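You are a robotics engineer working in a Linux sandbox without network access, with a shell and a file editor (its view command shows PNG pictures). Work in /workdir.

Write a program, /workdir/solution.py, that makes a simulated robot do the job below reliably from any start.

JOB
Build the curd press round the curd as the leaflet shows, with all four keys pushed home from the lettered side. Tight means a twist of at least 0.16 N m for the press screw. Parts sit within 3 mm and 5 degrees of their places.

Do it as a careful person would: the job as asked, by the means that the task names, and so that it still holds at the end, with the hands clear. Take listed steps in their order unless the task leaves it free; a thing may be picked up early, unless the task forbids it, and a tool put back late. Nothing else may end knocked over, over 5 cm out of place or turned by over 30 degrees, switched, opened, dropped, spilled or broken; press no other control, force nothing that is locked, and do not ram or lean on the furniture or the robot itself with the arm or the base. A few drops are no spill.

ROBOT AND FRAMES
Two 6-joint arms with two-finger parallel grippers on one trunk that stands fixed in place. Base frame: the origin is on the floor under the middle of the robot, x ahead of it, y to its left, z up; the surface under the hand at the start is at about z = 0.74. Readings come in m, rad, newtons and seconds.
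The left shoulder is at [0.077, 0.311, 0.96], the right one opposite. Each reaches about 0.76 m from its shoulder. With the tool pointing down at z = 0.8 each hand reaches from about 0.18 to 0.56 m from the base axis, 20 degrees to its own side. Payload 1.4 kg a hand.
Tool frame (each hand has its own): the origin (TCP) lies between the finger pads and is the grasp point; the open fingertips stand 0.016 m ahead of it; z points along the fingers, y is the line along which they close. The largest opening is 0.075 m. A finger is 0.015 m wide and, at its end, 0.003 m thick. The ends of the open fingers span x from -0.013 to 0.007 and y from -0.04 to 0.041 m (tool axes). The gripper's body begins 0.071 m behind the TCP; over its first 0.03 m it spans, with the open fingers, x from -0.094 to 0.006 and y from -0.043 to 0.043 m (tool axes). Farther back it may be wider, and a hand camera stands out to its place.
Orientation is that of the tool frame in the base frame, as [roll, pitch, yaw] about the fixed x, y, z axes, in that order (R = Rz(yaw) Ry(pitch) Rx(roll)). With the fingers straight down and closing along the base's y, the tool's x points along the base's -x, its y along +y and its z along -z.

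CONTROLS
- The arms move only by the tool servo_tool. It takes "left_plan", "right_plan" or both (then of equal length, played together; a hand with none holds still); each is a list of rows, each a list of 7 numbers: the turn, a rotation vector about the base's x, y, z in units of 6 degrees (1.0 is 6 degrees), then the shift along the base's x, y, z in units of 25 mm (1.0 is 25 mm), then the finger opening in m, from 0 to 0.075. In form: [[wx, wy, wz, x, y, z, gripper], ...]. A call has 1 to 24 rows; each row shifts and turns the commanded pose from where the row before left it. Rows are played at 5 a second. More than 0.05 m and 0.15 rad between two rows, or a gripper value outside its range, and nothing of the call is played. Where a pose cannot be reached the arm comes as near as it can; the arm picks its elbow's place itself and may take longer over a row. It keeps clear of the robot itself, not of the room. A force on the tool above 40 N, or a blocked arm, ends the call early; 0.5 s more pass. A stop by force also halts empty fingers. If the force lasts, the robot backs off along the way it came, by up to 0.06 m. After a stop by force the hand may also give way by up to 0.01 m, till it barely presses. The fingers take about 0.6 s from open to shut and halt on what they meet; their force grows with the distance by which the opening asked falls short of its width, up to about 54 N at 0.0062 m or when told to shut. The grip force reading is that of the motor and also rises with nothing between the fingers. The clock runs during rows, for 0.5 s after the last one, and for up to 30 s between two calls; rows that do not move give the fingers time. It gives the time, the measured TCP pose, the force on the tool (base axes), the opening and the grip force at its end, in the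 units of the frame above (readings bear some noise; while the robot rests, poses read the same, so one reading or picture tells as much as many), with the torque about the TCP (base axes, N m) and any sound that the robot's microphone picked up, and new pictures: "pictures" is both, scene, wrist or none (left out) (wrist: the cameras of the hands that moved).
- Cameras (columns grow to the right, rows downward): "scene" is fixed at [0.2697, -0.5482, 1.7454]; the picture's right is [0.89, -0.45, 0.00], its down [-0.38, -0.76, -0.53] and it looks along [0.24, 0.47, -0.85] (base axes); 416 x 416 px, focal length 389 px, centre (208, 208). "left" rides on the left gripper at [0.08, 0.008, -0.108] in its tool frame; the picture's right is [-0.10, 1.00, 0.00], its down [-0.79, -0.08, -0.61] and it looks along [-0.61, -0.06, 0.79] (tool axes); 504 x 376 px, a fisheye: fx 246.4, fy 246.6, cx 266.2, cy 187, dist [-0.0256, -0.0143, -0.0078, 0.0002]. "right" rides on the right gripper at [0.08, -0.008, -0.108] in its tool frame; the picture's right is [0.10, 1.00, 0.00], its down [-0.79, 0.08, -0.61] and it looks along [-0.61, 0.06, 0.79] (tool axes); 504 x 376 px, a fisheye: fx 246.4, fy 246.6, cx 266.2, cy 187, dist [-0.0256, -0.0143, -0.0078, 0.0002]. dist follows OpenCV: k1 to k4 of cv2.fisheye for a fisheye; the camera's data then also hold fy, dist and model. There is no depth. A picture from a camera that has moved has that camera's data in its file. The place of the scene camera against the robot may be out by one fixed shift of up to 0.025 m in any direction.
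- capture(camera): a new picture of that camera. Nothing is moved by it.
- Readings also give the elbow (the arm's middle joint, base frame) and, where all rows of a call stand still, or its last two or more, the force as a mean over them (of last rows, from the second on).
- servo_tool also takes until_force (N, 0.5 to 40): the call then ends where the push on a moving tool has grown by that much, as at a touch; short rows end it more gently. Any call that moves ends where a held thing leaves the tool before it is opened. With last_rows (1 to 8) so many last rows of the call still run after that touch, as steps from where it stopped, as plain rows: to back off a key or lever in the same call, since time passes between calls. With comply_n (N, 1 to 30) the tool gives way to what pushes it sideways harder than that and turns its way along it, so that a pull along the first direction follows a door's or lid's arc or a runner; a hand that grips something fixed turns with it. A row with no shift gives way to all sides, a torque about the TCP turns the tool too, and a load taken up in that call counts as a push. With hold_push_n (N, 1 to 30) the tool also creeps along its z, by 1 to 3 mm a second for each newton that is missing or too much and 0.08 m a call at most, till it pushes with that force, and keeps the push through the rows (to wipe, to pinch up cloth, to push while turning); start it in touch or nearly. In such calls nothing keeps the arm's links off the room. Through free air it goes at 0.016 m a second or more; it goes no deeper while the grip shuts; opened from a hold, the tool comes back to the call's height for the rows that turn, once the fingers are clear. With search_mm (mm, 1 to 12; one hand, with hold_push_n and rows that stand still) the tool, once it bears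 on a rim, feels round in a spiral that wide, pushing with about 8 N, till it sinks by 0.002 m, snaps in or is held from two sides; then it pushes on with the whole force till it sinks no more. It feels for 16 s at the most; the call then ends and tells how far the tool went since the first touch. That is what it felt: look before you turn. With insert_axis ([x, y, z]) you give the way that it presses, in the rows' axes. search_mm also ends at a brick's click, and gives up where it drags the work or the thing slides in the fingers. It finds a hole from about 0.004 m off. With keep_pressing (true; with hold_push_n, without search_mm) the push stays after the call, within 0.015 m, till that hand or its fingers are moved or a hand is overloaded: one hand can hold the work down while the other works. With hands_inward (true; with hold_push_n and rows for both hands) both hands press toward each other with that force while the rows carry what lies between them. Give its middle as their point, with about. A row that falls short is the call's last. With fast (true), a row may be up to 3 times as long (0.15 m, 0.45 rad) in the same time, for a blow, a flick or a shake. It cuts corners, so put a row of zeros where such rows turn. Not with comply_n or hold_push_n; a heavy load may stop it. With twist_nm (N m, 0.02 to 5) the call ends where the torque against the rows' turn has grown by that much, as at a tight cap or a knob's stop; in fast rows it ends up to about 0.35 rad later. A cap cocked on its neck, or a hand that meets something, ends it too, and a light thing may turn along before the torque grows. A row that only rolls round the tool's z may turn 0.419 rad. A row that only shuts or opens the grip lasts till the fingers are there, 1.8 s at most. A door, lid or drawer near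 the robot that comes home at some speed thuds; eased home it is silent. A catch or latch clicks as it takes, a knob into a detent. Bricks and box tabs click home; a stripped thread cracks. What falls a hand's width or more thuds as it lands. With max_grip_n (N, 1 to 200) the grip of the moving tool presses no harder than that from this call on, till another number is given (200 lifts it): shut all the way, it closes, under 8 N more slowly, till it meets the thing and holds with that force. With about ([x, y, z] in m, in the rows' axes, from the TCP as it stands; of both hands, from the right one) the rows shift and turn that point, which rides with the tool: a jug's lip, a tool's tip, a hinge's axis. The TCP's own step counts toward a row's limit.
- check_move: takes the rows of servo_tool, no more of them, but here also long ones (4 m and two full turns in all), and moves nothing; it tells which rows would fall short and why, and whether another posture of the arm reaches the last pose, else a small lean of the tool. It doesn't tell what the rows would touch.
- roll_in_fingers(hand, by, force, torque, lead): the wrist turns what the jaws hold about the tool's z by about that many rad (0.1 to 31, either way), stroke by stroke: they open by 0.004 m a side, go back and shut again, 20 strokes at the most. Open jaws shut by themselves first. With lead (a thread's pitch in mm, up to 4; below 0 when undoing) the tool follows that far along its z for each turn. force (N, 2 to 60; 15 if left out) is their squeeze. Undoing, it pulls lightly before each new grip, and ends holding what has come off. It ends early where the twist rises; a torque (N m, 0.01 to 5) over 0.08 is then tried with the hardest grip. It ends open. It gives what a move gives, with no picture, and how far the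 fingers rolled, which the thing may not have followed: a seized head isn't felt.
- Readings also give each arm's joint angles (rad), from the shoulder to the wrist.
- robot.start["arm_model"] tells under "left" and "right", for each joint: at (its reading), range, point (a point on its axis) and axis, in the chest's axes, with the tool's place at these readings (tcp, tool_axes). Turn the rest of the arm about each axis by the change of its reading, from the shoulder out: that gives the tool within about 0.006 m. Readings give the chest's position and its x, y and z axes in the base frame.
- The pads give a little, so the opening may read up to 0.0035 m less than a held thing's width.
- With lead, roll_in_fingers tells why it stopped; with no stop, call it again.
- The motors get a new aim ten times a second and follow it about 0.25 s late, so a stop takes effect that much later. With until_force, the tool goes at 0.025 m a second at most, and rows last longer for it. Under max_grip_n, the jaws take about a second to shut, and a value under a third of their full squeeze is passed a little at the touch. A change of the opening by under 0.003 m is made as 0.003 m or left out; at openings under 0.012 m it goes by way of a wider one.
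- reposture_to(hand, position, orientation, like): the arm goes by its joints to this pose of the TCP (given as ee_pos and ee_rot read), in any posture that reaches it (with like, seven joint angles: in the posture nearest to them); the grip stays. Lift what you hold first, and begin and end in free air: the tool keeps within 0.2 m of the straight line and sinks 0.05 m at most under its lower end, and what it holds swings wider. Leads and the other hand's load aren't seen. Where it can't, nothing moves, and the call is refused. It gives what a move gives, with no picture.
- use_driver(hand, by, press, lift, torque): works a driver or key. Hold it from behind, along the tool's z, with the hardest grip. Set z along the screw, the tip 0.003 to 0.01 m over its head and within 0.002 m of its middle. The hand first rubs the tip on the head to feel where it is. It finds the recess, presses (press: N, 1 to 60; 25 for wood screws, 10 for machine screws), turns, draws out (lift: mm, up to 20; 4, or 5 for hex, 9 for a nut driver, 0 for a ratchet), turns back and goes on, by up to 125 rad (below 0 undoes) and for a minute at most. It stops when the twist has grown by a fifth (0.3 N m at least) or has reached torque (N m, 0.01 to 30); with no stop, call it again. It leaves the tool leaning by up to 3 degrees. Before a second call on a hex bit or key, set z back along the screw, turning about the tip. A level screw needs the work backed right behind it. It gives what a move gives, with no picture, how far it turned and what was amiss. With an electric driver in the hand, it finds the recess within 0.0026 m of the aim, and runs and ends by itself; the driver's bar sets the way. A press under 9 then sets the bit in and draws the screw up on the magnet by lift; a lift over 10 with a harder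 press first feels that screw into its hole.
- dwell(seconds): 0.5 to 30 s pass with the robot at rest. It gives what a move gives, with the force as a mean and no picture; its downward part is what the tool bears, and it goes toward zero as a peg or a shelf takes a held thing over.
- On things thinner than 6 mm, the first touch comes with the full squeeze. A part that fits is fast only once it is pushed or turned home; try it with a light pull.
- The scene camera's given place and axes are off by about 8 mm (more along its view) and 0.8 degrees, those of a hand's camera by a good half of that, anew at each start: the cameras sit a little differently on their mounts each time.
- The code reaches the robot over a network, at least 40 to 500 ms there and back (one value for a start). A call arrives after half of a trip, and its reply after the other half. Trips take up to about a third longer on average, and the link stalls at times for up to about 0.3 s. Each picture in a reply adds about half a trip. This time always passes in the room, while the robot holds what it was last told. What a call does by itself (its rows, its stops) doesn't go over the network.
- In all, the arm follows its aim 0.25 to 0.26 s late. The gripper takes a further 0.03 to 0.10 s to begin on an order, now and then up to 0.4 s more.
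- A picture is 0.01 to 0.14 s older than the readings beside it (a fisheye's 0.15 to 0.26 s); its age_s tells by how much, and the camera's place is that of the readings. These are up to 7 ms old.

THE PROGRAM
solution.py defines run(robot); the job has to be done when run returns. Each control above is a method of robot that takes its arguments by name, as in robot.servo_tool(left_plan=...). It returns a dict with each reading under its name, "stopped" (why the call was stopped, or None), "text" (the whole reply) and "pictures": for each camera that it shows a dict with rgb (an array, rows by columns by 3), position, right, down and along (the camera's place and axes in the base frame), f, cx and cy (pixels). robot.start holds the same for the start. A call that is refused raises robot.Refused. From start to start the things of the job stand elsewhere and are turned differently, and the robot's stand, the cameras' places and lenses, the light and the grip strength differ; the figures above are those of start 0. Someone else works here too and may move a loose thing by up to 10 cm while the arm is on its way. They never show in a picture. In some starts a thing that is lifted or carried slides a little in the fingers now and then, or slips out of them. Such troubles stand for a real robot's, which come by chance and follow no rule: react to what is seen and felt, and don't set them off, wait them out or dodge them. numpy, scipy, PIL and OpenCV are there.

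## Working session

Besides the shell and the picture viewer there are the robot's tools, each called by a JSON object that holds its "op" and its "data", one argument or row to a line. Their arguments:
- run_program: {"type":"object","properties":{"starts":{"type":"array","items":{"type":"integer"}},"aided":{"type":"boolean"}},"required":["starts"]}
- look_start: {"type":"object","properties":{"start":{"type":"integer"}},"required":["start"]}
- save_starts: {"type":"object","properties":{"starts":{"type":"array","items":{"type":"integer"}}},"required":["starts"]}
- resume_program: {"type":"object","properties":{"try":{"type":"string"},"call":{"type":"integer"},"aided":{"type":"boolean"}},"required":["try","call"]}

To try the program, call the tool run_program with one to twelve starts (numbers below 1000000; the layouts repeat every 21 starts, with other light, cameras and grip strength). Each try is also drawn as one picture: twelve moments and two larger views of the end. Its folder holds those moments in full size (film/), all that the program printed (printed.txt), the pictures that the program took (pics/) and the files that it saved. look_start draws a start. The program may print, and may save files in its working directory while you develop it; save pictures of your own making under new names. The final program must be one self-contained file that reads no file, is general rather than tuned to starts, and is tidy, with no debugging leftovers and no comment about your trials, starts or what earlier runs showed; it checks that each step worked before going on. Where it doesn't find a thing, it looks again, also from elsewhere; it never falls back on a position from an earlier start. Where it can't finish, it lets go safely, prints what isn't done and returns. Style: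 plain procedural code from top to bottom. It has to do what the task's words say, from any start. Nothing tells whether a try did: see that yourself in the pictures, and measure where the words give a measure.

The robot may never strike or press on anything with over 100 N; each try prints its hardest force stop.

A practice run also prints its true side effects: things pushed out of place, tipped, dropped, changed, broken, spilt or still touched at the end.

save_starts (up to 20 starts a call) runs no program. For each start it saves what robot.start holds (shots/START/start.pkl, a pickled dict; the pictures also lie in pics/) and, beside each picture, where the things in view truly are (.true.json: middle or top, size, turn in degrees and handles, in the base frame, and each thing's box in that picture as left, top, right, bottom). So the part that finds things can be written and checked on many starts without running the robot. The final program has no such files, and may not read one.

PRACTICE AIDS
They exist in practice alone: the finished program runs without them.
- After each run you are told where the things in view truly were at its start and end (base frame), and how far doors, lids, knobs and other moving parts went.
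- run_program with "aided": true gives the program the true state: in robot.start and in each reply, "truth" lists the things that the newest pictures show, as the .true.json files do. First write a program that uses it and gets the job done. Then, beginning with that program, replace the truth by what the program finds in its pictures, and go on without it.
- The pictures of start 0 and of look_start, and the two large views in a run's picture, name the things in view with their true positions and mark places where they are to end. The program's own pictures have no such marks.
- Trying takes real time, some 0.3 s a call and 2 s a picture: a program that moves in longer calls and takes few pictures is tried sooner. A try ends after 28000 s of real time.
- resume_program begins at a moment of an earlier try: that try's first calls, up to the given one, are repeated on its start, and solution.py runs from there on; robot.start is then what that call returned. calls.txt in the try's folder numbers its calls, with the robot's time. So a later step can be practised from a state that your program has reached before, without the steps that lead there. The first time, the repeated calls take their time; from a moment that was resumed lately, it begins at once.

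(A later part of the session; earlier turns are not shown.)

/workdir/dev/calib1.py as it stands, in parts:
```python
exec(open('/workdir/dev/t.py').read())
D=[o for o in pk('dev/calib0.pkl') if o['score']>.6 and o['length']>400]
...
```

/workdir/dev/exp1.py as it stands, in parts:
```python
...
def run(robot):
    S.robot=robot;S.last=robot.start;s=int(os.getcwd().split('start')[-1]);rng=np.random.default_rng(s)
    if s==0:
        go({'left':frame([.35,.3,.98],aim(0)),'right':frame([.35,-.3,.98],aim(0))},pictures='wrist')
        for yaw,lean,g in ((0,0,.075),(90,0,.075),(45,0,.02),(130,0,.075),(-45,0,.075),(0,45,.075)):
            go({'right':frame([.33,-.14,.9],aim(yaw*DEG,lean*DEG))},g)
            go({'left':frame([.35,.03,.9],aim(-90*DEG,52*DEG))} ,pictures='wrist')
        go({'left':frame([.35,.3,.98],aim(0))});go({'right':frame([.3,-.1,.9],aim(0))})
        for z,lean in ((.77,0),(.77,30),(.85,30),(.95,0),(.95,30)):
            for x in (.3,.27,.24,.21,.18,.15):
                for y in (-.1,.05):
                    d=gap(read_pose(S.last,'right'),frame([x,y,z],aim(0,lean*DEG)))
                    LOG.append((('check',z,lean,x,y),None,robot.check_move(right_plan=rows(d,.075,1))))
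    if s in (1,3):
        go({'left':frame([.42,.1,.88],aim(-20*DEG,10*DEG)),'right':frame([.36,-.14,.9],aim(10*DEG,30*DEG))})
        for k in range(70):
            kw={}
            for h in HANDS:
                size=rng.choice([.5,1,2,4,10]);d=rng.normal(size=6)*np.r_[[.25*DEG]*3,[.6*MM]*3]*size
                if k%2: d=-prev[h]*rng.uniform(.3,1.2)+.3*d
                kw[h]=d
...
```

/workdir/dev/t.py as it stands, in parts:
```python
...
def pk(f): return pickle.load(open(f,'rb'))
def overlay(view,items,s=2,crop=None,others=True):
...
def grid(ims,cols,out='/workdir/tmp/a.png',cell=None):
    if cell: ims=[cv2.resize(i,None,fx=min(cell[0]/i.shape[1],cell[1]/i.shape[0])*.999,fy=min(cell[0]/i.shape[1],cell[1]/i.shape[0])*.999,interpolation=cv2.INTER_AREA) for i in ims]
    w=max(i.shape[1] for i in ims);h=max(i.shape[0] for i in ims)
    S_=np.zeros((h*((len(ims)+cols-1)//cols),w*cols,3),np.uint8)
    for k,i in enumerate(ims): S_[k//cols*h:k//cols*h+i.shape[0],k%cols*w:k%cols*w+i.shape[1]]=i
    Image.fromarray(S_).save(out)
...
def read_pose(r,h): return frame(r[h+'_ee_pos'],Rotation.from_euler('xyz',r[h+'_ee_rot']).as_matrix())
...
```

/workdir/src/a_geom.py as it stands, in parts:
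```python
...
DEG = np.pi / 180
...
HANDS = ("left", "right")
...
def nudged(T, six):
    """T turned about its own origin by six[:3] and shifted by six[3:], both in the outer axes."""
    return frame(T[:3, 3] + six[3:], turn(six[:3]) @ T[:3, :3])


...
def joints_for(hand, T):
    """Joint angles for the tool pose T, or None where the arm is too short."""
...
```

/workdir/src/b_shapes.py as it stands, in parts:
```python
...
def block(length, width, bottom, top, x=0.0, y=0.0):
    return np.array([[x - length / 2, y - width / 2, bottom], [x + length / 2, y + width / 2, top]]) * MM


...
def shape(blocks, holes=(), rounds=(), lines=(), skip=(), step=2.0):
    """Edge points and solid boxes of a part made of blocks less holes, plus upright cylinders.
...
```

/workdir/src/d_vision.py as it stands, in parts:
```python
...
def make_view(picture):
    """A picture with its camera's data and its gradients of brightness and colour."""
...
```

{"op": "run_program", "data": {
  "starts": [0,1,2,3]
}}

```text
start 0: the program ran to its end; ended at 62 s after 75 calls; force stops 0; side effects: none; picture: runs/007_start0/film.png
truly, at the start (base frame, m): press base middle [0.459, -0.004, 0.762], turned -20.0 degrees; drain plate middle [0.423, 0.424, 0.755], turned -87.0 degrees; curd block middle [0.325, 0.465, 0.77], turned 42.0 degrees; grooved board middle [0.546, 0.411, 0.787], turned -87.0 degrees; end board middle [0.554, 0.256, 0.781], turned -87.0 degrees; press upright middle [0.484, -0.261, 0.763], turned 99.0 degrees; grooved board middle [0.491, 0.408, 0.787], turned -87.0 degrees; end board middle [0.5, 0.253, 0.781], turned -87.0 degrees; press upright middle [0.433, -0.254, 0.763], turned 99.0 degrees; long key middle [0.368, -0.167, 0.758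], turned -97.0 degrees; long key middle [0.362, -0.217, 0.758], turned -97.0 degrees; short key middle [0.333, -0.263, 0.758], turned -97.0 degrees; short key middle [0.327, -0.313, 0.758], turned -97.0 degrees; press follower middle [0.406, 0.301, 0.765], turned -87.0 degrees; thrust pad middle [0.352, 0.25, 0.759], turned -32.0 degrees; press beam middle [0.552, -0.352, 0.761], turned 68.0 degrees
truly, at the end (base frame, m): press base middle [0.459, -0.004, 0.762], turned -20.0 degrees; drain plate middle [0.423, 0.424, 0.755], turned -87.0 degrees; curd block middle [0.325, 0.465, 0.77], turned 42.0 degrees; grooved board middle [0.546, 0.411, 0.787], turned -87.0 degrees; end board middle [0.554, 0.256, 0.781], turned -87.0 degrees; press upright middle [0.484, -0.261, 0.763], turned 99.0 degrees; grooved board middle [0.491, 0.408, 0.787], turned -87.0 degrees; end board middle [0.5, 0.253, 0.781], turned -87.0 degrees; press upright middle [0.433, -0.254, 0.763], turned 99.0 degrees; long key middle [0.368, -0.167, 0.758], turned -97.0 degrees; long key middle [0.362, -0.217, 0.758], turned -97.0 degrees; short key middle [0.333, -0.263, 0.758], turned -97.0 degrees; short key middle [0.327, -0.313, 0.758], turned -97.0 degrees; press follower middle [0.406, 0.301, 0.765], turned -87.0 degrees; thrust pad middle [0.352, 0.25, 0.759], turned -32.0 degrees; press beam middle [0.552, -0.352, 0.761], turned 68.0 degrees

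start 1: the program ran to its end; ended at 65 s after 71 calls; force stops 0; side effects: none; picture: runs/007_start1/film.png
truly, at the start (base frame, m): press base middle [0.503, 0.082, 0.762], turned 44.0 degrees; drain plate middle [0.468, 0.47, 0.755], turned -90.0 degrees; curd block middle [0.345, 0.388, 0.77], turned 3.0 degrees; grooved board middle [0.59, 0.45, 0.787], turned -90.0 degrees; end board middle [0.59, 0.295, 0.781], turned -90.0 degrees; press upright middle [0.531, -0.231, 0.763], turned 89.0 degrees; grooved board middle [0.535, 0.45, 0.787], turned -90.0 degrees; end board middle [0.535, 0.295, 0.781], turned -90.0 degrees; press upright middle [0.48, -0.22, 0.763], turned 89.0 degrees; long key middle [0.425, -0.126, 0.758], turned -103.0 degrees; long key middle [0.414, -0.175, 0.758], turned -103.0 degrees; short key middle [0.38, -0.219, 0.758], turned -103.0 degrees; short key middle [0.369, -0.267, 0.758], turned -103.0 degrees; press follower middle [0.423, 0.271, 0.765], turned 3.0 degrees; thrust pad middle [0.642, 0.296, 0.749], turned 61.0 degrees; press beam middle [0.579, -0.279, 0.761], turned -103.0 degrees
truly, at the end (base frame, m): press base middle [0.503, 0.082, 0.762], turned 44.0 degrees; drain plate middle [0.468, 0.47, 0.755], turned -90.0 degrees; curd block middle [0.345, 0.388, 0.77], turned 3.0 degrees; grooved board middle [0.59, 0.45, 0.787], turned -90.0 degrees; end board middle [0.59, 0.295, 0.781], turned -90.0 degrees; press upright middle [0.531, -0.231, 0.763], turned 89.0 degrees; grooved board middle [0.535, 0.45, 0.787], turned -90.0 degrees; end board middle [0.535, 0.295, 0.781], turned -90.0 degrees; press upright middle [0.48, -0.22, 0.763], turned 89.0 degrees; long key middle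 [0.425, -0.126, 0.758], turned -103.0 degrees; long key middle [0.414, -0.175, 0.758], turned -103.0 degrees; short key middle [0.38, -0.219, 0.758], turned -103.0 degrees; short key middle [0.369, -0.267, 0.758], turned -103.0 degrees; press follower middle [0.423, 0.271, 0.765], turned 3.0 degrees; thrust pad middle [0.642, 0.296, 0.749], turned 61.0 degrees; press beam middle [0.579, -0.279, 0.761], turned -103.0 degrees

start 2: the program ran to its end; ended at 65 s after 41 calls; force stops 1, the hardest at 40 N; side effects: none; picture: runs/007_start2/film.png
truly, at the start (base frame, m): press base middle [0.47, -0.054, 0.762], turned 27.0 degrees; drain plate middle [0.49, 0.343, 0.755], turned -95.0 degrees; curd block middle [0.366, 0.372, 0.77], turned 23.0 degrees; grooved board middle [0.61, 0.312, 0.787], turned -95.0 degrees; end board middle [0.596, 0.157, 0.781], turned -95.0 degrees; press upright middle [0.556, -0.371, 0.763], turned 98.0 degrees; grooved board middle [0.555, 0.317, 0.787], turned -95.0 degrees; end board middle [0.541, 0.162, 0.781], turned -95.0 degrees; press upright middle [0.504, -0.363, 0.763], turned 98.0 degrees; long key middle [0.443, -0.273, 0.758], turned -99.0 degrees; long key middle [0.435, -0.323, 0.758], turned -99.0 degrees; short key middle [0.404, -0.368, 0.758], turned -99.0 degrees; short key middle [0.396, -0.418, 0.758], turned -99.0 degrees; press follower middle [0.4, 0.127, 0.765], turned -25.0 degrees; thrust pad middle [0.634, 0.106, 0.749], turned 20.0 degrees; press beam middle [0.606, -0.416, 0.761], turned -99.0 degrees
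truly, at the end (base frame, m): press base middle [0.47, -0.053, 0.762], turned 27.0 degrees; drain plate middle [0.49, 0.343, 0.755], turned -95.0 degrees; curd block middle [0.366, 0.372, 0.77], turned 23.0 degrees; grooved board middle [0.61, 0.312, 0.787], turned -95.0 degrees; end board middle [0.596, 0.157, 0.781], turned -95.0 degrees; press upright middle [0.556, -0.371, 0.763], turned 98.0 degrees; grooved board middle [0.555, 0.317, 0.787], turned -95.0 degrees; end board middle [0.541, 0.162, 0.781], turned -95.0 degrees; press upright middle [0.504, -0.363, 0.763], turned 98.0 degrees; long key middle [0.443, -0.273, 0.758], turned -99.0 degrees; long key middle [0.435, -0.323, 0.758], turned -99.0 degrees; short key middle [0.404, -0.368, 0.758], turned -99.0 degrees; short key middle [0.396, -0.418, 0.758], turned -99.0 degrees; press follower middle [0.4, 0.127, 0.765], turned -25.0 degrees; thrust pad middle [0.634, 0.106, 0.749], turned 20.0 degrees; press beam middle [0.606, -0.416, 0.761], turned -99.0 degrees
1, -3.14] [0.3, 0.2, 1.3] None 18.7 stopped in row 2 (right hand): the force on the tool changed by as much as was asked; the commanded pose now lies on the row's line, as far along as the tool got
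zero [0.3309, -0.1194, 0.7858] [3.136, -0.01, -3.14] [-0.4, 0.1, 0.8] [-0.36, -0.39, 0.14] 19.7 None
up [0.3308, -0.1191, 0.794] [3.14, -0.01, -3.14] [0.9, -0.2, -1.8] None 20.8 None
('until', 6) [0.3325, -0.1179, 0.7895] [3.136, -0.005, -3.14] [-0.1, -1.0, 0.9] None 22.3 stopped in row 5 (right hand): the force on the tool changed by as much as was asked; the commanded pose now lies on the row's line, as far along as the tool got
zero [0.3325, -0.118, 0.7895] [3.136, -0.005, -3.14] [0.3, 0.0, 0.3] [1.51, 0.48, -0.13] 23.4 None
up [0.331, -0.1196, 0.7965] [3.14, -0.01, 3.141] [0.5, 1.4, -2.4] None 24.4 None
('until', 12) [0.3321, -0.1189, 0.789] [3.136, -0.005, -3.141] [0.7, 1.2, 0.3] None 26.4 stopped in row 7 (right hand): the force on the tool changed by as much as was asked; the commanded pose now lies on the row's line, as far along as the tool got
zero [0.3317, -0.1191, 0.7885] [3.137, -0.009, 3.14] [-1.7, -1.5, 1.0] [-2.4, -0.93, 0.9] 27.5 None
up [0.3305, -0.1204, 0.7965] [3.14, -0.014, 3.14] [-4.0, -1.9, -2.5] None 28.5 None
('hold', 2) [0.3337, -0.1186, 0.7875] [3.133, 0.0, 3.14] [-0.9, 0.2, 3.9] [-0.42, 0.1, 3.27] 31.6 None
zero [0.3336, -0.1186, 0.7875] [3.133, 0.0, 3.14] [-0.1, 0.8, 2.9] [-0.14, 0.04, 3.7] 32.6 None
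up [0.331, -0.1205, 0.7896] [3.14, -0.014, 3.138] [4.7, 2.9, -2.6] None 33.7 None
('hold', 5) [0.3339, -0.118, 0.7874] [3.133, -0.002, 3.14] [-1.5, -0.8, 6.8] [-1.47, -0.57, 5.9] 36.7 None
zero [0.3339, -0.118, 0.7874] [3.133, -0.002, 3.14] [-1.2, -1.4, 6.0] [-1.52, -0.87, 6.72] 37.8 None
up [0.333, -0.1178, 0.7884] [3.135, -0.003, -3.141] [3.6, 1.0, -1.4] None 38.8 None
('hold', 10) [0.3336, -0.1185, 0.7866] [3.134, -0.005, 3.14] [-5.1, -3.0, 11.4] [-2.64, -1.44, 10.31] 41.8 None
zero [0.3336, -0.1184, 0.7867] [3.134, -0.005, 3.14] [-3.1, -2.3, 11.5] [-2.86, -1.82, 11.66] 42.9 None
up [0.3338, -0.1184, 0.7873] [3.134, -0.005, 3.14] [-0.9, -0.2, 2.9] None 43.9 None
search [0.3335, -0.1195, 0.7863] [3.135, -0.058, -3.131] [-0.8, 0.3, 12.1] [-1.91, -1.73, 11.37] 61.0 None
up [0.3341, -0.1201, 0.7872] [3.135, -0.054, -3.133] [0.6, 1.9, 0.7] None 62.0 None
axis [0.334, -0.1202, 0.7863] [3.136, -0.057, -3.133] [-5.2, -0.8, 8.4] [-4.33, -0.85, 8.88] 64.2 None
up [0.3469, -0.1172, 0.8196] [3.128, -0.014, -3.135] [0.6, 1.3, -2.4] None 65.3 None

start 3: the program crashed; ended at 84 s after 42 calls; force stops 0; side effects: none; picture: runs/007_start3/film.png
truly, at the start (base frame, m): press base middle [0.533, 0.044, 0.762], turned 18.0 degrees; drain plate middle [0.468, 0.42, 0.755], turned -90.0 degrees; curd block middle [0.328, 0.397, 0.767], turned -85.0 degrees; grooved board middle [0.59, 0.4, 0.787], turned -90.0 degrees; end board middle [0.59, 0.245, 0.781], turned -90.0 degrees; press upright middle [0.551, -0.288, 0.763], turned 90.0 degrees; grooved board middle [0.535, 0.4, 0.787], turned -90.0 degrees; end board middle [0.535, 0.245, 0.781], turned -90.0 degrees; press upright middle [0.5, -0.282, 0.763], turned 90.0 degrees; long key middle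 [0.435, -0.194, 0.758], turned -97.0 degrees; long key middle [0.429, -0.243, 0.758], turned -97.0 degrees; short key middle [0.4, -0.29, 0.758], turned -97.0 degrees; short key middle [0.394, -0.34, 0.758], turned -97.0 degrees; press follower middle [0.451, 0.193, 0.765], turned 180.0 degrees; thrust pad middle [0.65, 0.291, 0.749], turned -91.0 degrees; press beam middle [0.603, -0.331, 0.761], turned -97.0 degrees
truly, at the end (base frame, m): press base middle [0.533, 0.044, 0.762], turned 18.0 degrees; drain plate middle [0.468, 0.42, 0.755], turned -90.0 degrees; curd block middle [0.328, 0.397, 0.767], turned -85.0 degrees; grooved board middle [0.59, 0.4, 0.787], turned -90.0 degrees; end board middle [0.59, 0.245, 0.781], turned -90.0 degrees; press upright middle [0.551, -0.288, 0.763], turned 90.0 degrees; grooved board middle [0.535, 0.4, 0.787], turned -90.0 degrees; end board middle [0.535, 0.245, 0.781], turned -90.0 degrees; press upright middle [0.5, -0.282, 0.763], turned 90.0 degrees; long key middle [0.435, -0.194, 0.758], turned -97.0 degrees; long key middle [0.429, -0.243, 0.758], turned -97.0 degrees; short key middle [0.4, -0.29, 0.758], turned -97.0 degrees; short key middle [0.394, -0.34, 0.758], turned -97.0 degrees; press follower middle [0.451, 0.193, 0.765], turned 180.0 degrees; thrust pad middle [0.65, 0.291, 0.749], turned -91.0 degrees; press beam middle [0.603, -0.331, 0.761], turned -97.0 degrees
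Traceback (most recent call last):
  File "solution.py", line 191, in run
    if s==1 or k%2==0: call('small',**{h+'_plan':rows(d,.075,1) for h,d in kw.items()})
                       ~~~~^^^^^^^^^^^^^^^^^^^^^^^^^^^^^^^^^^^^^^^^^^^^^^^^^^^^^^^^^^^^
  File "solution.py", line 163, in call
    S.last=S.robot.servo_tool(**kw);LOG.append((tag,kw,S.last));return S.last
           ~~~~~~~~~~~~~~~~~~^^^^^^
Refused: row 1 steps farther than a row can; nothing moved
```

```bash
cd /workdir; head -22 runs/007_start2/printed.txt | cut -c1-260; cat > dev/x1.py <<'E'
exec(open('/workdir/dev/t.py').read())
L=pk('runs/007_start2/log.pkl')
for t,kw,r in L:
    if t in('s',) or r['stopped'] and t=='go': print(t,r['text'][:900],'\n')
L=pk('runs/007_start0/log.pkl')
ims=[]
for t,kw,r in L:
    if t=='go' and r.get('pictures') and 'right_plan' not in kw: ims.append(cv2.resize((255*(np.asarray(r['pictures']['left']['rgb'])/255)**.6).astype(np.uint8),None,fx=1.3,fy=1.3))
grid(ims,3)
for t,kw,r in L:
    if t[0]=='check': print(t[1:],r['text'][:150].replace('\n',' '))
print([k for k in L[-1][2]])
E
python3 dev/x1.py
```

```text
stopped in row 3 (right hand): the force on the tool passed its limit at 40 N (the readings are from after the stop); the commanded pose is now the measured one
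down2 [0.3318, -0.1191, 0.7854] [3.14, -0.002, -3.14] [-0.7, -0.7, 1.8] None 4.0 None
down2 [0.3314, -0.1184, 0.7854] [3.14, -0.002, -3.14] [-1.8, -1.6, 3.3] None 4.8 None
down2 [0.3317, -0.1187, 0.7854] [3.14, 0.0, -3.14] [0.8, 1.3, 4.1] None 5.7 None
down2 [0.3313, -0.1184, 0.7852] [3.14, -0.002, -3.14] [0.0, -0.6, 5.0] None 6.5 None
down2 [0.3315, -0.1187, 0.7852] [3.14, -0.002, -3.14] [-0.4, -0.3, 5.3] None 7.4 None
down2 [0.3312, -0.1182, 0.7846] [3.14, -0.002, -3.138] [-5.1, -3.8, 7.2] None 8.2 None
down2 [0.3313, -0.1184, 0.7846] [3.14, -0.002, -3.14] [-1.8, -1.7, 9.6] None 9.1 None
down2 [0.3316, -0.1185, 0.7848] [3.14, -0.002, -3.14] [-3.7, -1.8, 9.3] None 9.9 None
down2 [0.3316, -0.1186, 0.7848] [3.14, -0.002, -3.141] [-2.0, -1.0, 11.1] None 10.7 None
down2 [0.3316, -0.1187, 0.7846] [3.14, -0.002, -3.141] [-2.6, -1.1, 10.9] None 11.6 None
down2 [0.3317, -0.1189, 0.7844] [3.14, -0.002, -3.141] [-1.9, -0.6, 13.7] None 12.4 None
down2 [0.3316, -0.1186, 0.7844] [3.14, -0.002, -3.141] [-2.0, -1.3, 13.9] None 13.3 None
down2 [0.3316, -0.1187, 0.7843] [3.138, -0.002, -3.141] [-1.4, -0.4, 15.7] None 14.1 None
down2 [0.3314, -0.1186, 0.784] [3.136, -0.003, -3.14] [-3.6, -2.5, 16.9] None 14.9 None
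down2 [0.3315, -0.1188, 0.784] [3.135, -0.005, -3.14] [-3.1, -2.0, 18.9] None 15.8 None
down2 [0.3312, -0.1183, 0.7838] [3.135, -0.005, -3.138] [-3.9, -2.9, 19.3] None 16.6 None
up [0.3311, -0.1189, 0.7858] [3.137, -0.007, -3.138] [-1.4, -0.7, -0.2] None 17.7 None
('until', 3) [0.3308, -0.1194, 0.7858] [3.136, -0.01, -3.14] [0.3, 0.2, 1.3] None 18.7 stopped in row 2 (right hand): the force on the tool changed by as much as was asked; the commanded pose now lies on the row's line, as far along as the tool got
zero [0.3309, -0.1194, 0.7858] [3.136, -0.01, -3.14] [-0.4, 0.1, 0.8] [-0.36, -0.39, 0.14] 19.7 None
up [0.3308, -0.1191, 0.794] [3.14, -0.01, -3.14] [0.9, -0.2, -1.8] None 20.8 None
('until', 6) [0.3325, -0.1179, 0.7895] [3.136, -0.005, -3.14] [-0.1, -1.0, 0.9] None 22.3 stopped in row 5 (right hand): the force on the tool changed by as much as was asked; the commanded pose now lies on the row's line, as far along as the tool got
go time: 3.1
left_ee_pos: [0.286, 0.4275, 0.9735]
left_ee_rot: [3.131, 0.002, -3.14]
left_contact_force: [-0.1, 0.4, 0.2]
left_ft_torque: [0.0, -0.02, 0.01]
left_gripper_width: 0.075
left_gripper_force: 0.1
left_joint angles: [-0.438, 0.096, 0.0, 1.751, 1.29, 1.58, -0.436]
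left_elbow: [0.101, 0.319, 1.2228]
right_ee_pos: [0.33, -0.1199, 0.7865]
right_ee_rot: [-3.138, -0.011, -3.14]
right_contact_force: [-0.3, -0.2, 0.6]
right_ft_torque: [-0.06, 0.03, -0.02]
right_gripper_width: 0.0
right_gripper_force: 0.0
right_joint angles: [0.52, 0.581, 0.0, 1.888, 0.682, 1.569, 0.518]
right_elbow: [0.203, -0.2181, 1.181]
right joints allow a turn about the tool's z of: [1.571, -2.618]
chest position: [-0.0, -0.0, 0.9601]
chest axes: [[1.0, 0.0, 0.0], [0.0, 1.0, 0.0], [0.0, 0.0, 1.0]]
stops so far: 1, the hardest at 40 N
stopped in row 3 (right hand): the force on the tool passed its limit at 40 N (the r 

s time: 61.0
left_ee_pos: [0.286, 0.4275, 0.9736]
left_ee_rot: [3.131, 0.002, -3.14]
left_contact_force: [-0.2, 0.0, -1.2]
left_mean force: [-0.05, 0.0, -0.01]
left_ft_torque: [0.02, -0.01, -0.02]
left_gripper_width: 0.075
left_gripper_force: 0.1
left_joint angles: [-0.438, 0.096, 0.0, 1.751, 1.29, 1.58, -0.436]
left_elbow: [0.101, 0.319, 1.2228]
right_ee_pos: [0.3335, -0.1195, 0.7863]
right_ee_rot: [3.135, -0.058, -3.131]
right_contact_force: [-0.8, 0.3, 12.1]
right_mean force: [-1.91, -1.73, 11.37]
right_ft_torque: [0.03, -0.23, 0.0]
right_gripper_width: 0.0
right_gripper_force: 0.1
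right_joint angles: [0.503, 0.625, 0.0, 1.826, 0.738, 1.538, 0.492]
right_elbow: [0.213, -0.2158, 1.174]
right joints allow a turn about the tool's z of: [1.571, -2.618]
the right tool went since the first touch: [-0.0007, -0.0004, 0.0]
chest position: [-0.0002, -0.0, 0.9601]
chest axes: [[1.0, 0.0, 0.0002],  

s time: 64.2
left_ee_pos: [0.286, 0.4275, 0.9736]
left_ee_rot: [3.131, 0.002, -3.14]
left_contact_force: [0.6, 0.2, 0.9]
left_mean force: [-0.24, -0.1, -0.06]
left_ft_torque: [-0.04, 0.01, -0.02]
left_gripper_width: 0.075
left_gripper_force: 0.0
left_joint angles: [-0.438, 0.096, 0.0, 1.751, 1.29, 1.58, -0.436]
left_elbow: [0.101, 0.319, 1.2228]
right_ee_pos: [0.334, -0.1202, 0.7863]
right_ee_rot: [3.136, -0.057, -3.133]
right_contact_force: [-5.2, -0.8, 8.4]
right_mean force: [-4.33, -0.85, 8.88]
right_ft_torque: [-0.02, -0.24, 0.04]
right_gripper_width: 0.0
right_gripper_force: 0.0
right_joint angles: [0.501, 0.625, 0.0, 1.826, 0.74, 1.538, 0.492]
right_elbow: [0.2128, -0.2159, 1.1739]
right joints allow a turn about the tool's z of: [1.571, -2.618]
chest position: [-0.0001, -0.0, 0.9601]
chest axes: [[1.0, 0.0, 0.0002], [0.0, 1.0, 0.0], [-0.0002, 0.0, 1.0]]
stops so far: 1, the hardest  

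(0.77, 0, 0.3, -0.1) every row is in reach
(0.77, 0, 0.3, 0.05) every row is in reach
(0.77, 0, 0.27, -0.1) every row is in reach
(0.77, 0, 0.27, 0.05) every row is in reach
(0.77, 0, 0.24, -0.1) every row is in reach
(0.77, 0, 0.24, 0.05) every row is in reach
(0.77, 0, 0.21, -0.1) every row is in reach
(0.77, 0, 0.21, 0.05) every row is in reach
(0.77, 0, 0.18, -0.1) every row is in reach
(0.77, 0, 0.18, 0.05) every row is in reach
(0.77, 0, 0.15, -0.1) right hand would fall short: row 1 (row 1: the arm would meet the robot's body; short by 0.028 m and 0.0 rad; no clear posture reaches the last pose f
(0.77, 0, 0.15, 0.05) right hand would fall short: row 1 (row 1: the arm would meet the robot's body; short by 0.037 m and 0.0 rad; no clear posture reaches the last pose f
(0.77, 30, 0.3, -0.1) right hand would fall short: row 1 (row 1: the arm would meet the robot's body; short by 0.023 m and 0.087 rad; no clear posture reaches the last pose
(0.77, 30, 0.3, 0.05) right hand would fall short: row 1 (row 1: the arm would meet the robot's body; short by 0.037 m and 0.087 rad; no clear posture reaches the last pose
(0.77, 30, 0.27, -0.1) right hand would fall short: row 1 (row 1: the arm would meet the robot's body; short by 0.029 m and 0.105 rad; no clear posture reaches the last pose
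(0.77, 30, 0.27, 0.05) right hand would fall short: row 1 (row 1: the arm would meet the robot's body; short by 0.044 m and 0.122 rad; no clear posture reaches the last pose
(0.77, 30, 0.24, -0.1) right hand would fall short: row 1 (row 1: the arm would meet the robot's body; short by 0.032 m and 0.105 rad; no clear posture reaches the last pose
(0.77, 30, 0.24, 0.05) right hand would fall short: row 1 (row 1: the arm would meet the robot's body; short by 0.046 m and 0.122 rad; no clear posture reaches the last pose
(0.77, 30, 0.21, -0.1) right hand would fall short: row 1 (row 1: the arm would meet the robot's body; short by 0.035 m and 0.105 rad; no clear posture reaches the last pose
(0.77, 30, 0.21, 0.05) right hand would fall short: row 1 (row 1: the arm would meet the robot's body; short by 0.048 m and 0.122 rad; no clear posture reaches the last pose
(0.77, 30, 0.18, -0.1) right hand would fall short: row 1 (row 1: the arm would meet the robot's body; short by 0.039 m and 0.105 rad; no clear posture reaches the last pose
(0.77, 30, 0.18, 0.05) right hand would fall short: row 1 (row 1: the arm would meet the robot's body; short by 0.051 m and 0.122 rad; no clear posture reaches the last pose
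(0.77, 30, 0.15, -0.1) right hand would fall short: row 1 (row 1: the arm would meet the robot's body; short by 0.056 m and 0.14 rad; no clear posture reaches the last pose 
(0.77, 30, 0.15, 0.05) right hand would fall short: row 1 (row 1: the arm would meet the robot's body; short by 0.071 m and 0.14 rad; no clear posture reaches the last pose 
(0.85, 30, 0.3, -0.1) every row is in reach
(0.85, 30, 0.3, 0.05) every row is in reach
(0.85, 30, 0.27, -0.1) every row is in reach
(0.85, 30, 0.27, 0.05) every row is in reach
(0.85, 30, 0.24, -0.1) every row is in reach
(0.85, 30, 0.24, 0.05) every row is in reach
(0.85, 30, 0.21, -0.1) every row is in reach
(0.85, 30, 0.21, 0.05) every row is in reach
(0.85, 30, 0.18, -0.1) every row is in reach
(0.85, 30, 0.18, 0.05) every row is in reach
(0.85, 30, 0.15, -0.1) right hand would fall short: row 1 (row 1: the arm would meet the robot's body; short by 0.024 m and 0.07 rad; no clear posture reaches the last pose 
(0.85, 30, 0.15, 0.05) right hand would fall short: row 1 (row 1: the arm would meet the robot's body; short by 0.034 m and 0.07 rad; no clear posture reaches the last pose 
(0.95, 0, 0.3, -0.1) every row is in reach
(0.95, 0, 0.3, 0.05) every row is in reach
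(0.95, 0, 0.27, -0.1) every row is in reach
(0.95, 0, 0.27, 0.05) every row is in reach
(0.95, 0, 0.24, -0.1) every row is in reach
(0.95, 0, 0.24, 0.05) every row is in reach
(0.95, 0, 0.21, -0.1) every row is in reach
(0.95, 0, 0.21, 0.05) every row is in reach
(0.95, 0, 0.18, -0.1) every row is in reach
(0.95, 0, 0.18, 0.05) every row is in reach
(0.95, 0, 0.15, -0.1) every row is in reach
(0.95, 0, 0.15, 0.05) every row is in reach
(0.95, 30, 0.3, -0.1) every row is in reach
(0.95, 30, 0.3, 0.05) every row is in reach
(0.95, 30, 0.27, -0.1) every row is in reach
(0.95, 30, 0.27, 0.05) every row is in reach
(0.95, 30, 0.24, -0.1) every row is in reach
(0.95, 30, 0.24, 0.05) every row is in reach
(0.95, 30, 0.21, -0.1) every row is in reach
(0.95, 30, 0.21, 0.05) every row is in reach
(0.95, 30, 0.18, -0.1) every row is in reach
(0.95, 30, 0.18, 0.05) every row is in reach
(0.95, 30, 0.15, -0.1) every row is in reach
(0.95, 30, 0.15, 0.05) every row is in reach
['stopped', 'text', 'every row is in reach', 'pictures']
```

View /workdir/tmp/a.png

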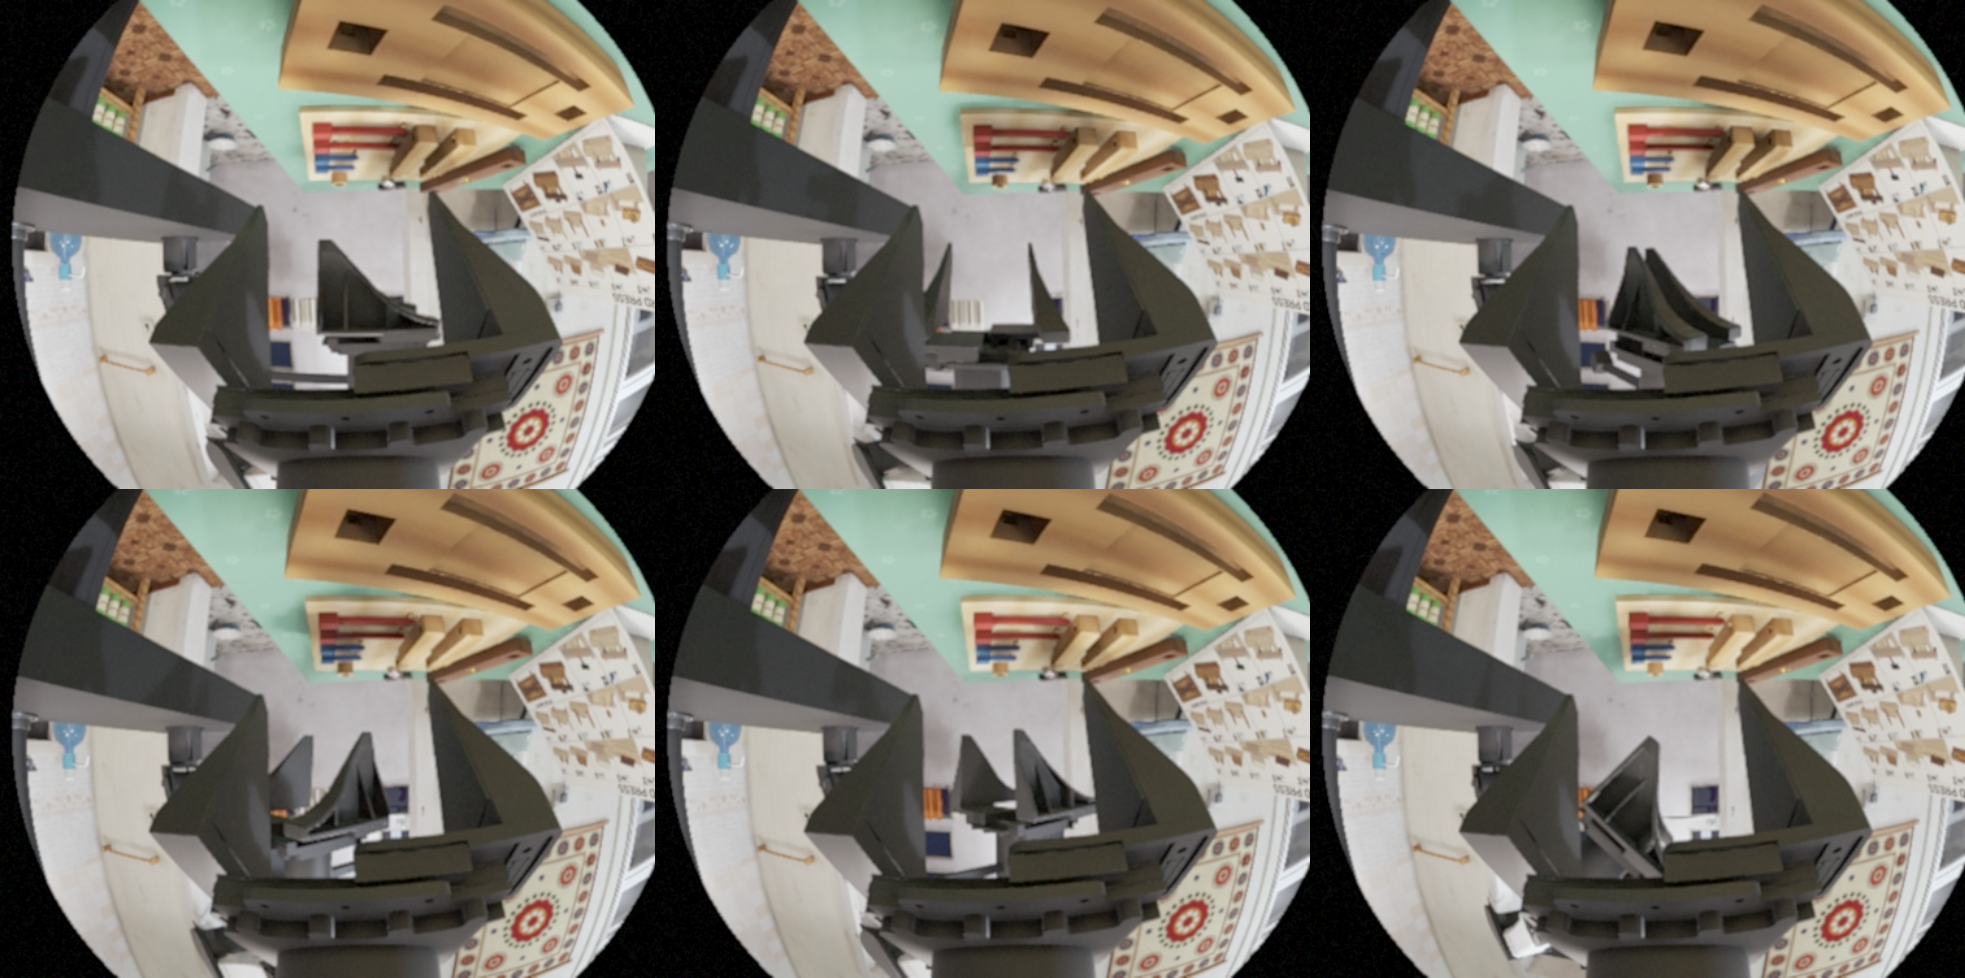

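```bash
cd /workdir; cat > dev/x1.py <<'E'
exec(open('/workdir/dev/t.py').read())
L=pk('runs/007_start1/log.pkl');st=pk('shots/1/start.pkl')
import matplotlib
E
cat > dev/x1.py <<'E'
exec(open('/workdir/dev/t.py').read())
L=pk('runs/007_start1/log.pkl');st=pk('shots/1/start.pkl')
canv=[]
for h in HANDS:
    C=read_pose(st,h);Q=[];QC=[];Fs=[]
    for t,kw,r in L:
        for row in kw[h+'_plan']: C=nudged(C,np.r_[np.array(row[:3])*6*DEG,np.array(row[3:6])*.025])
        Q.append(joints_for(h,read_pose(r,h)));QC.append(joints_for(h,C))
    Q=np.array(Q);QC=np.array(QC);E=(QC-Q)*1000;dQ=np.diff(Q,axis=0)*1000
    print(h,np.round(Q[0],2))
    for j in range(6):
        e=E[1:,j];d=dQ[:,j];print(j,'up',np.round(np.percentile(e[d>4],[10,50,90]),1),'down',np.round(np.percentile(e[d<-4],[10,50,90]),1),'stuck',(abs(d)<1.5).sum())
        im=np.full((320,320,3),255,np.uint8);cv2.line(im,(160,0),(160,320),(200,200,200));cv2.line(im,(0,160),(320,160),(200,200,200))
        for a,b in zip(d,e): cv2.circle(im,(int(160+np.clip(a,-38,38)*4),int(160-b*8)),2,(255,0,0),-1)
        canv.append(im)
grid(canv,6)
ims=[]
slab=shape([block(300,840,800,850,x=0)])
for s in (1,5,9,13,14,18):
    v=make_view(pk(f'shots/{s}/start.pkl')['pictures']['scene']);v.rgb=(255*(v.rgb/255)**.5).astype(np.uint8);ims.append(overlay(v,[(slab,np.eye(4))],1.6))
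grid(ims,3,out='tmp/b.png')
E
python3 dev/x1.py
```

```text
left [0.5  0.59 1.44 0.94 1.6  0.16]
0 up [0.2 2.  3.1] down [-4.4 -2.5 -0.9] stuck 29
1 up [-0.7  4.4  9. ] down [-15.3  -9.1  -6.4] stuck 25
2 up [-0.4  3.9 11.3] down [-10.1  -4.    2.6] stuck 15
3 up [-3.3  3.7  9.1] down [-8.9 -4.1  0.3] stuck 17
4 up [-0.2  2.4  4.7] down [-7.5 -5.  -0.7] stuck 24
5 up [0.3 3.  5.9] down [-6.2 -4.  -1.3] stuck 23
right [0.53 0.03 2.16 0.47 1.74 0.32]
0 up [-2.1  1.9  3.7] down [-4.  -1.3  1.8] stuck 25
1 up [-2.3  1.6  4.1] down [-10.6  -8.5  -6.8] stuck 36
2 up [ 6.5  7.4 10.5] down [-6.3 -1.1  1.7] stuck 29
3 up [-5.5  0.3  6.5] down [-11.4  -6.5  -2.9] stuck 18
4 up [0.1 3.  7.5] down [-4.9 -2.2  1.1] stuck 24
5 up [0.8 2.9 5. ] down [-5.1 -1.1  2.3] stuck 22
```

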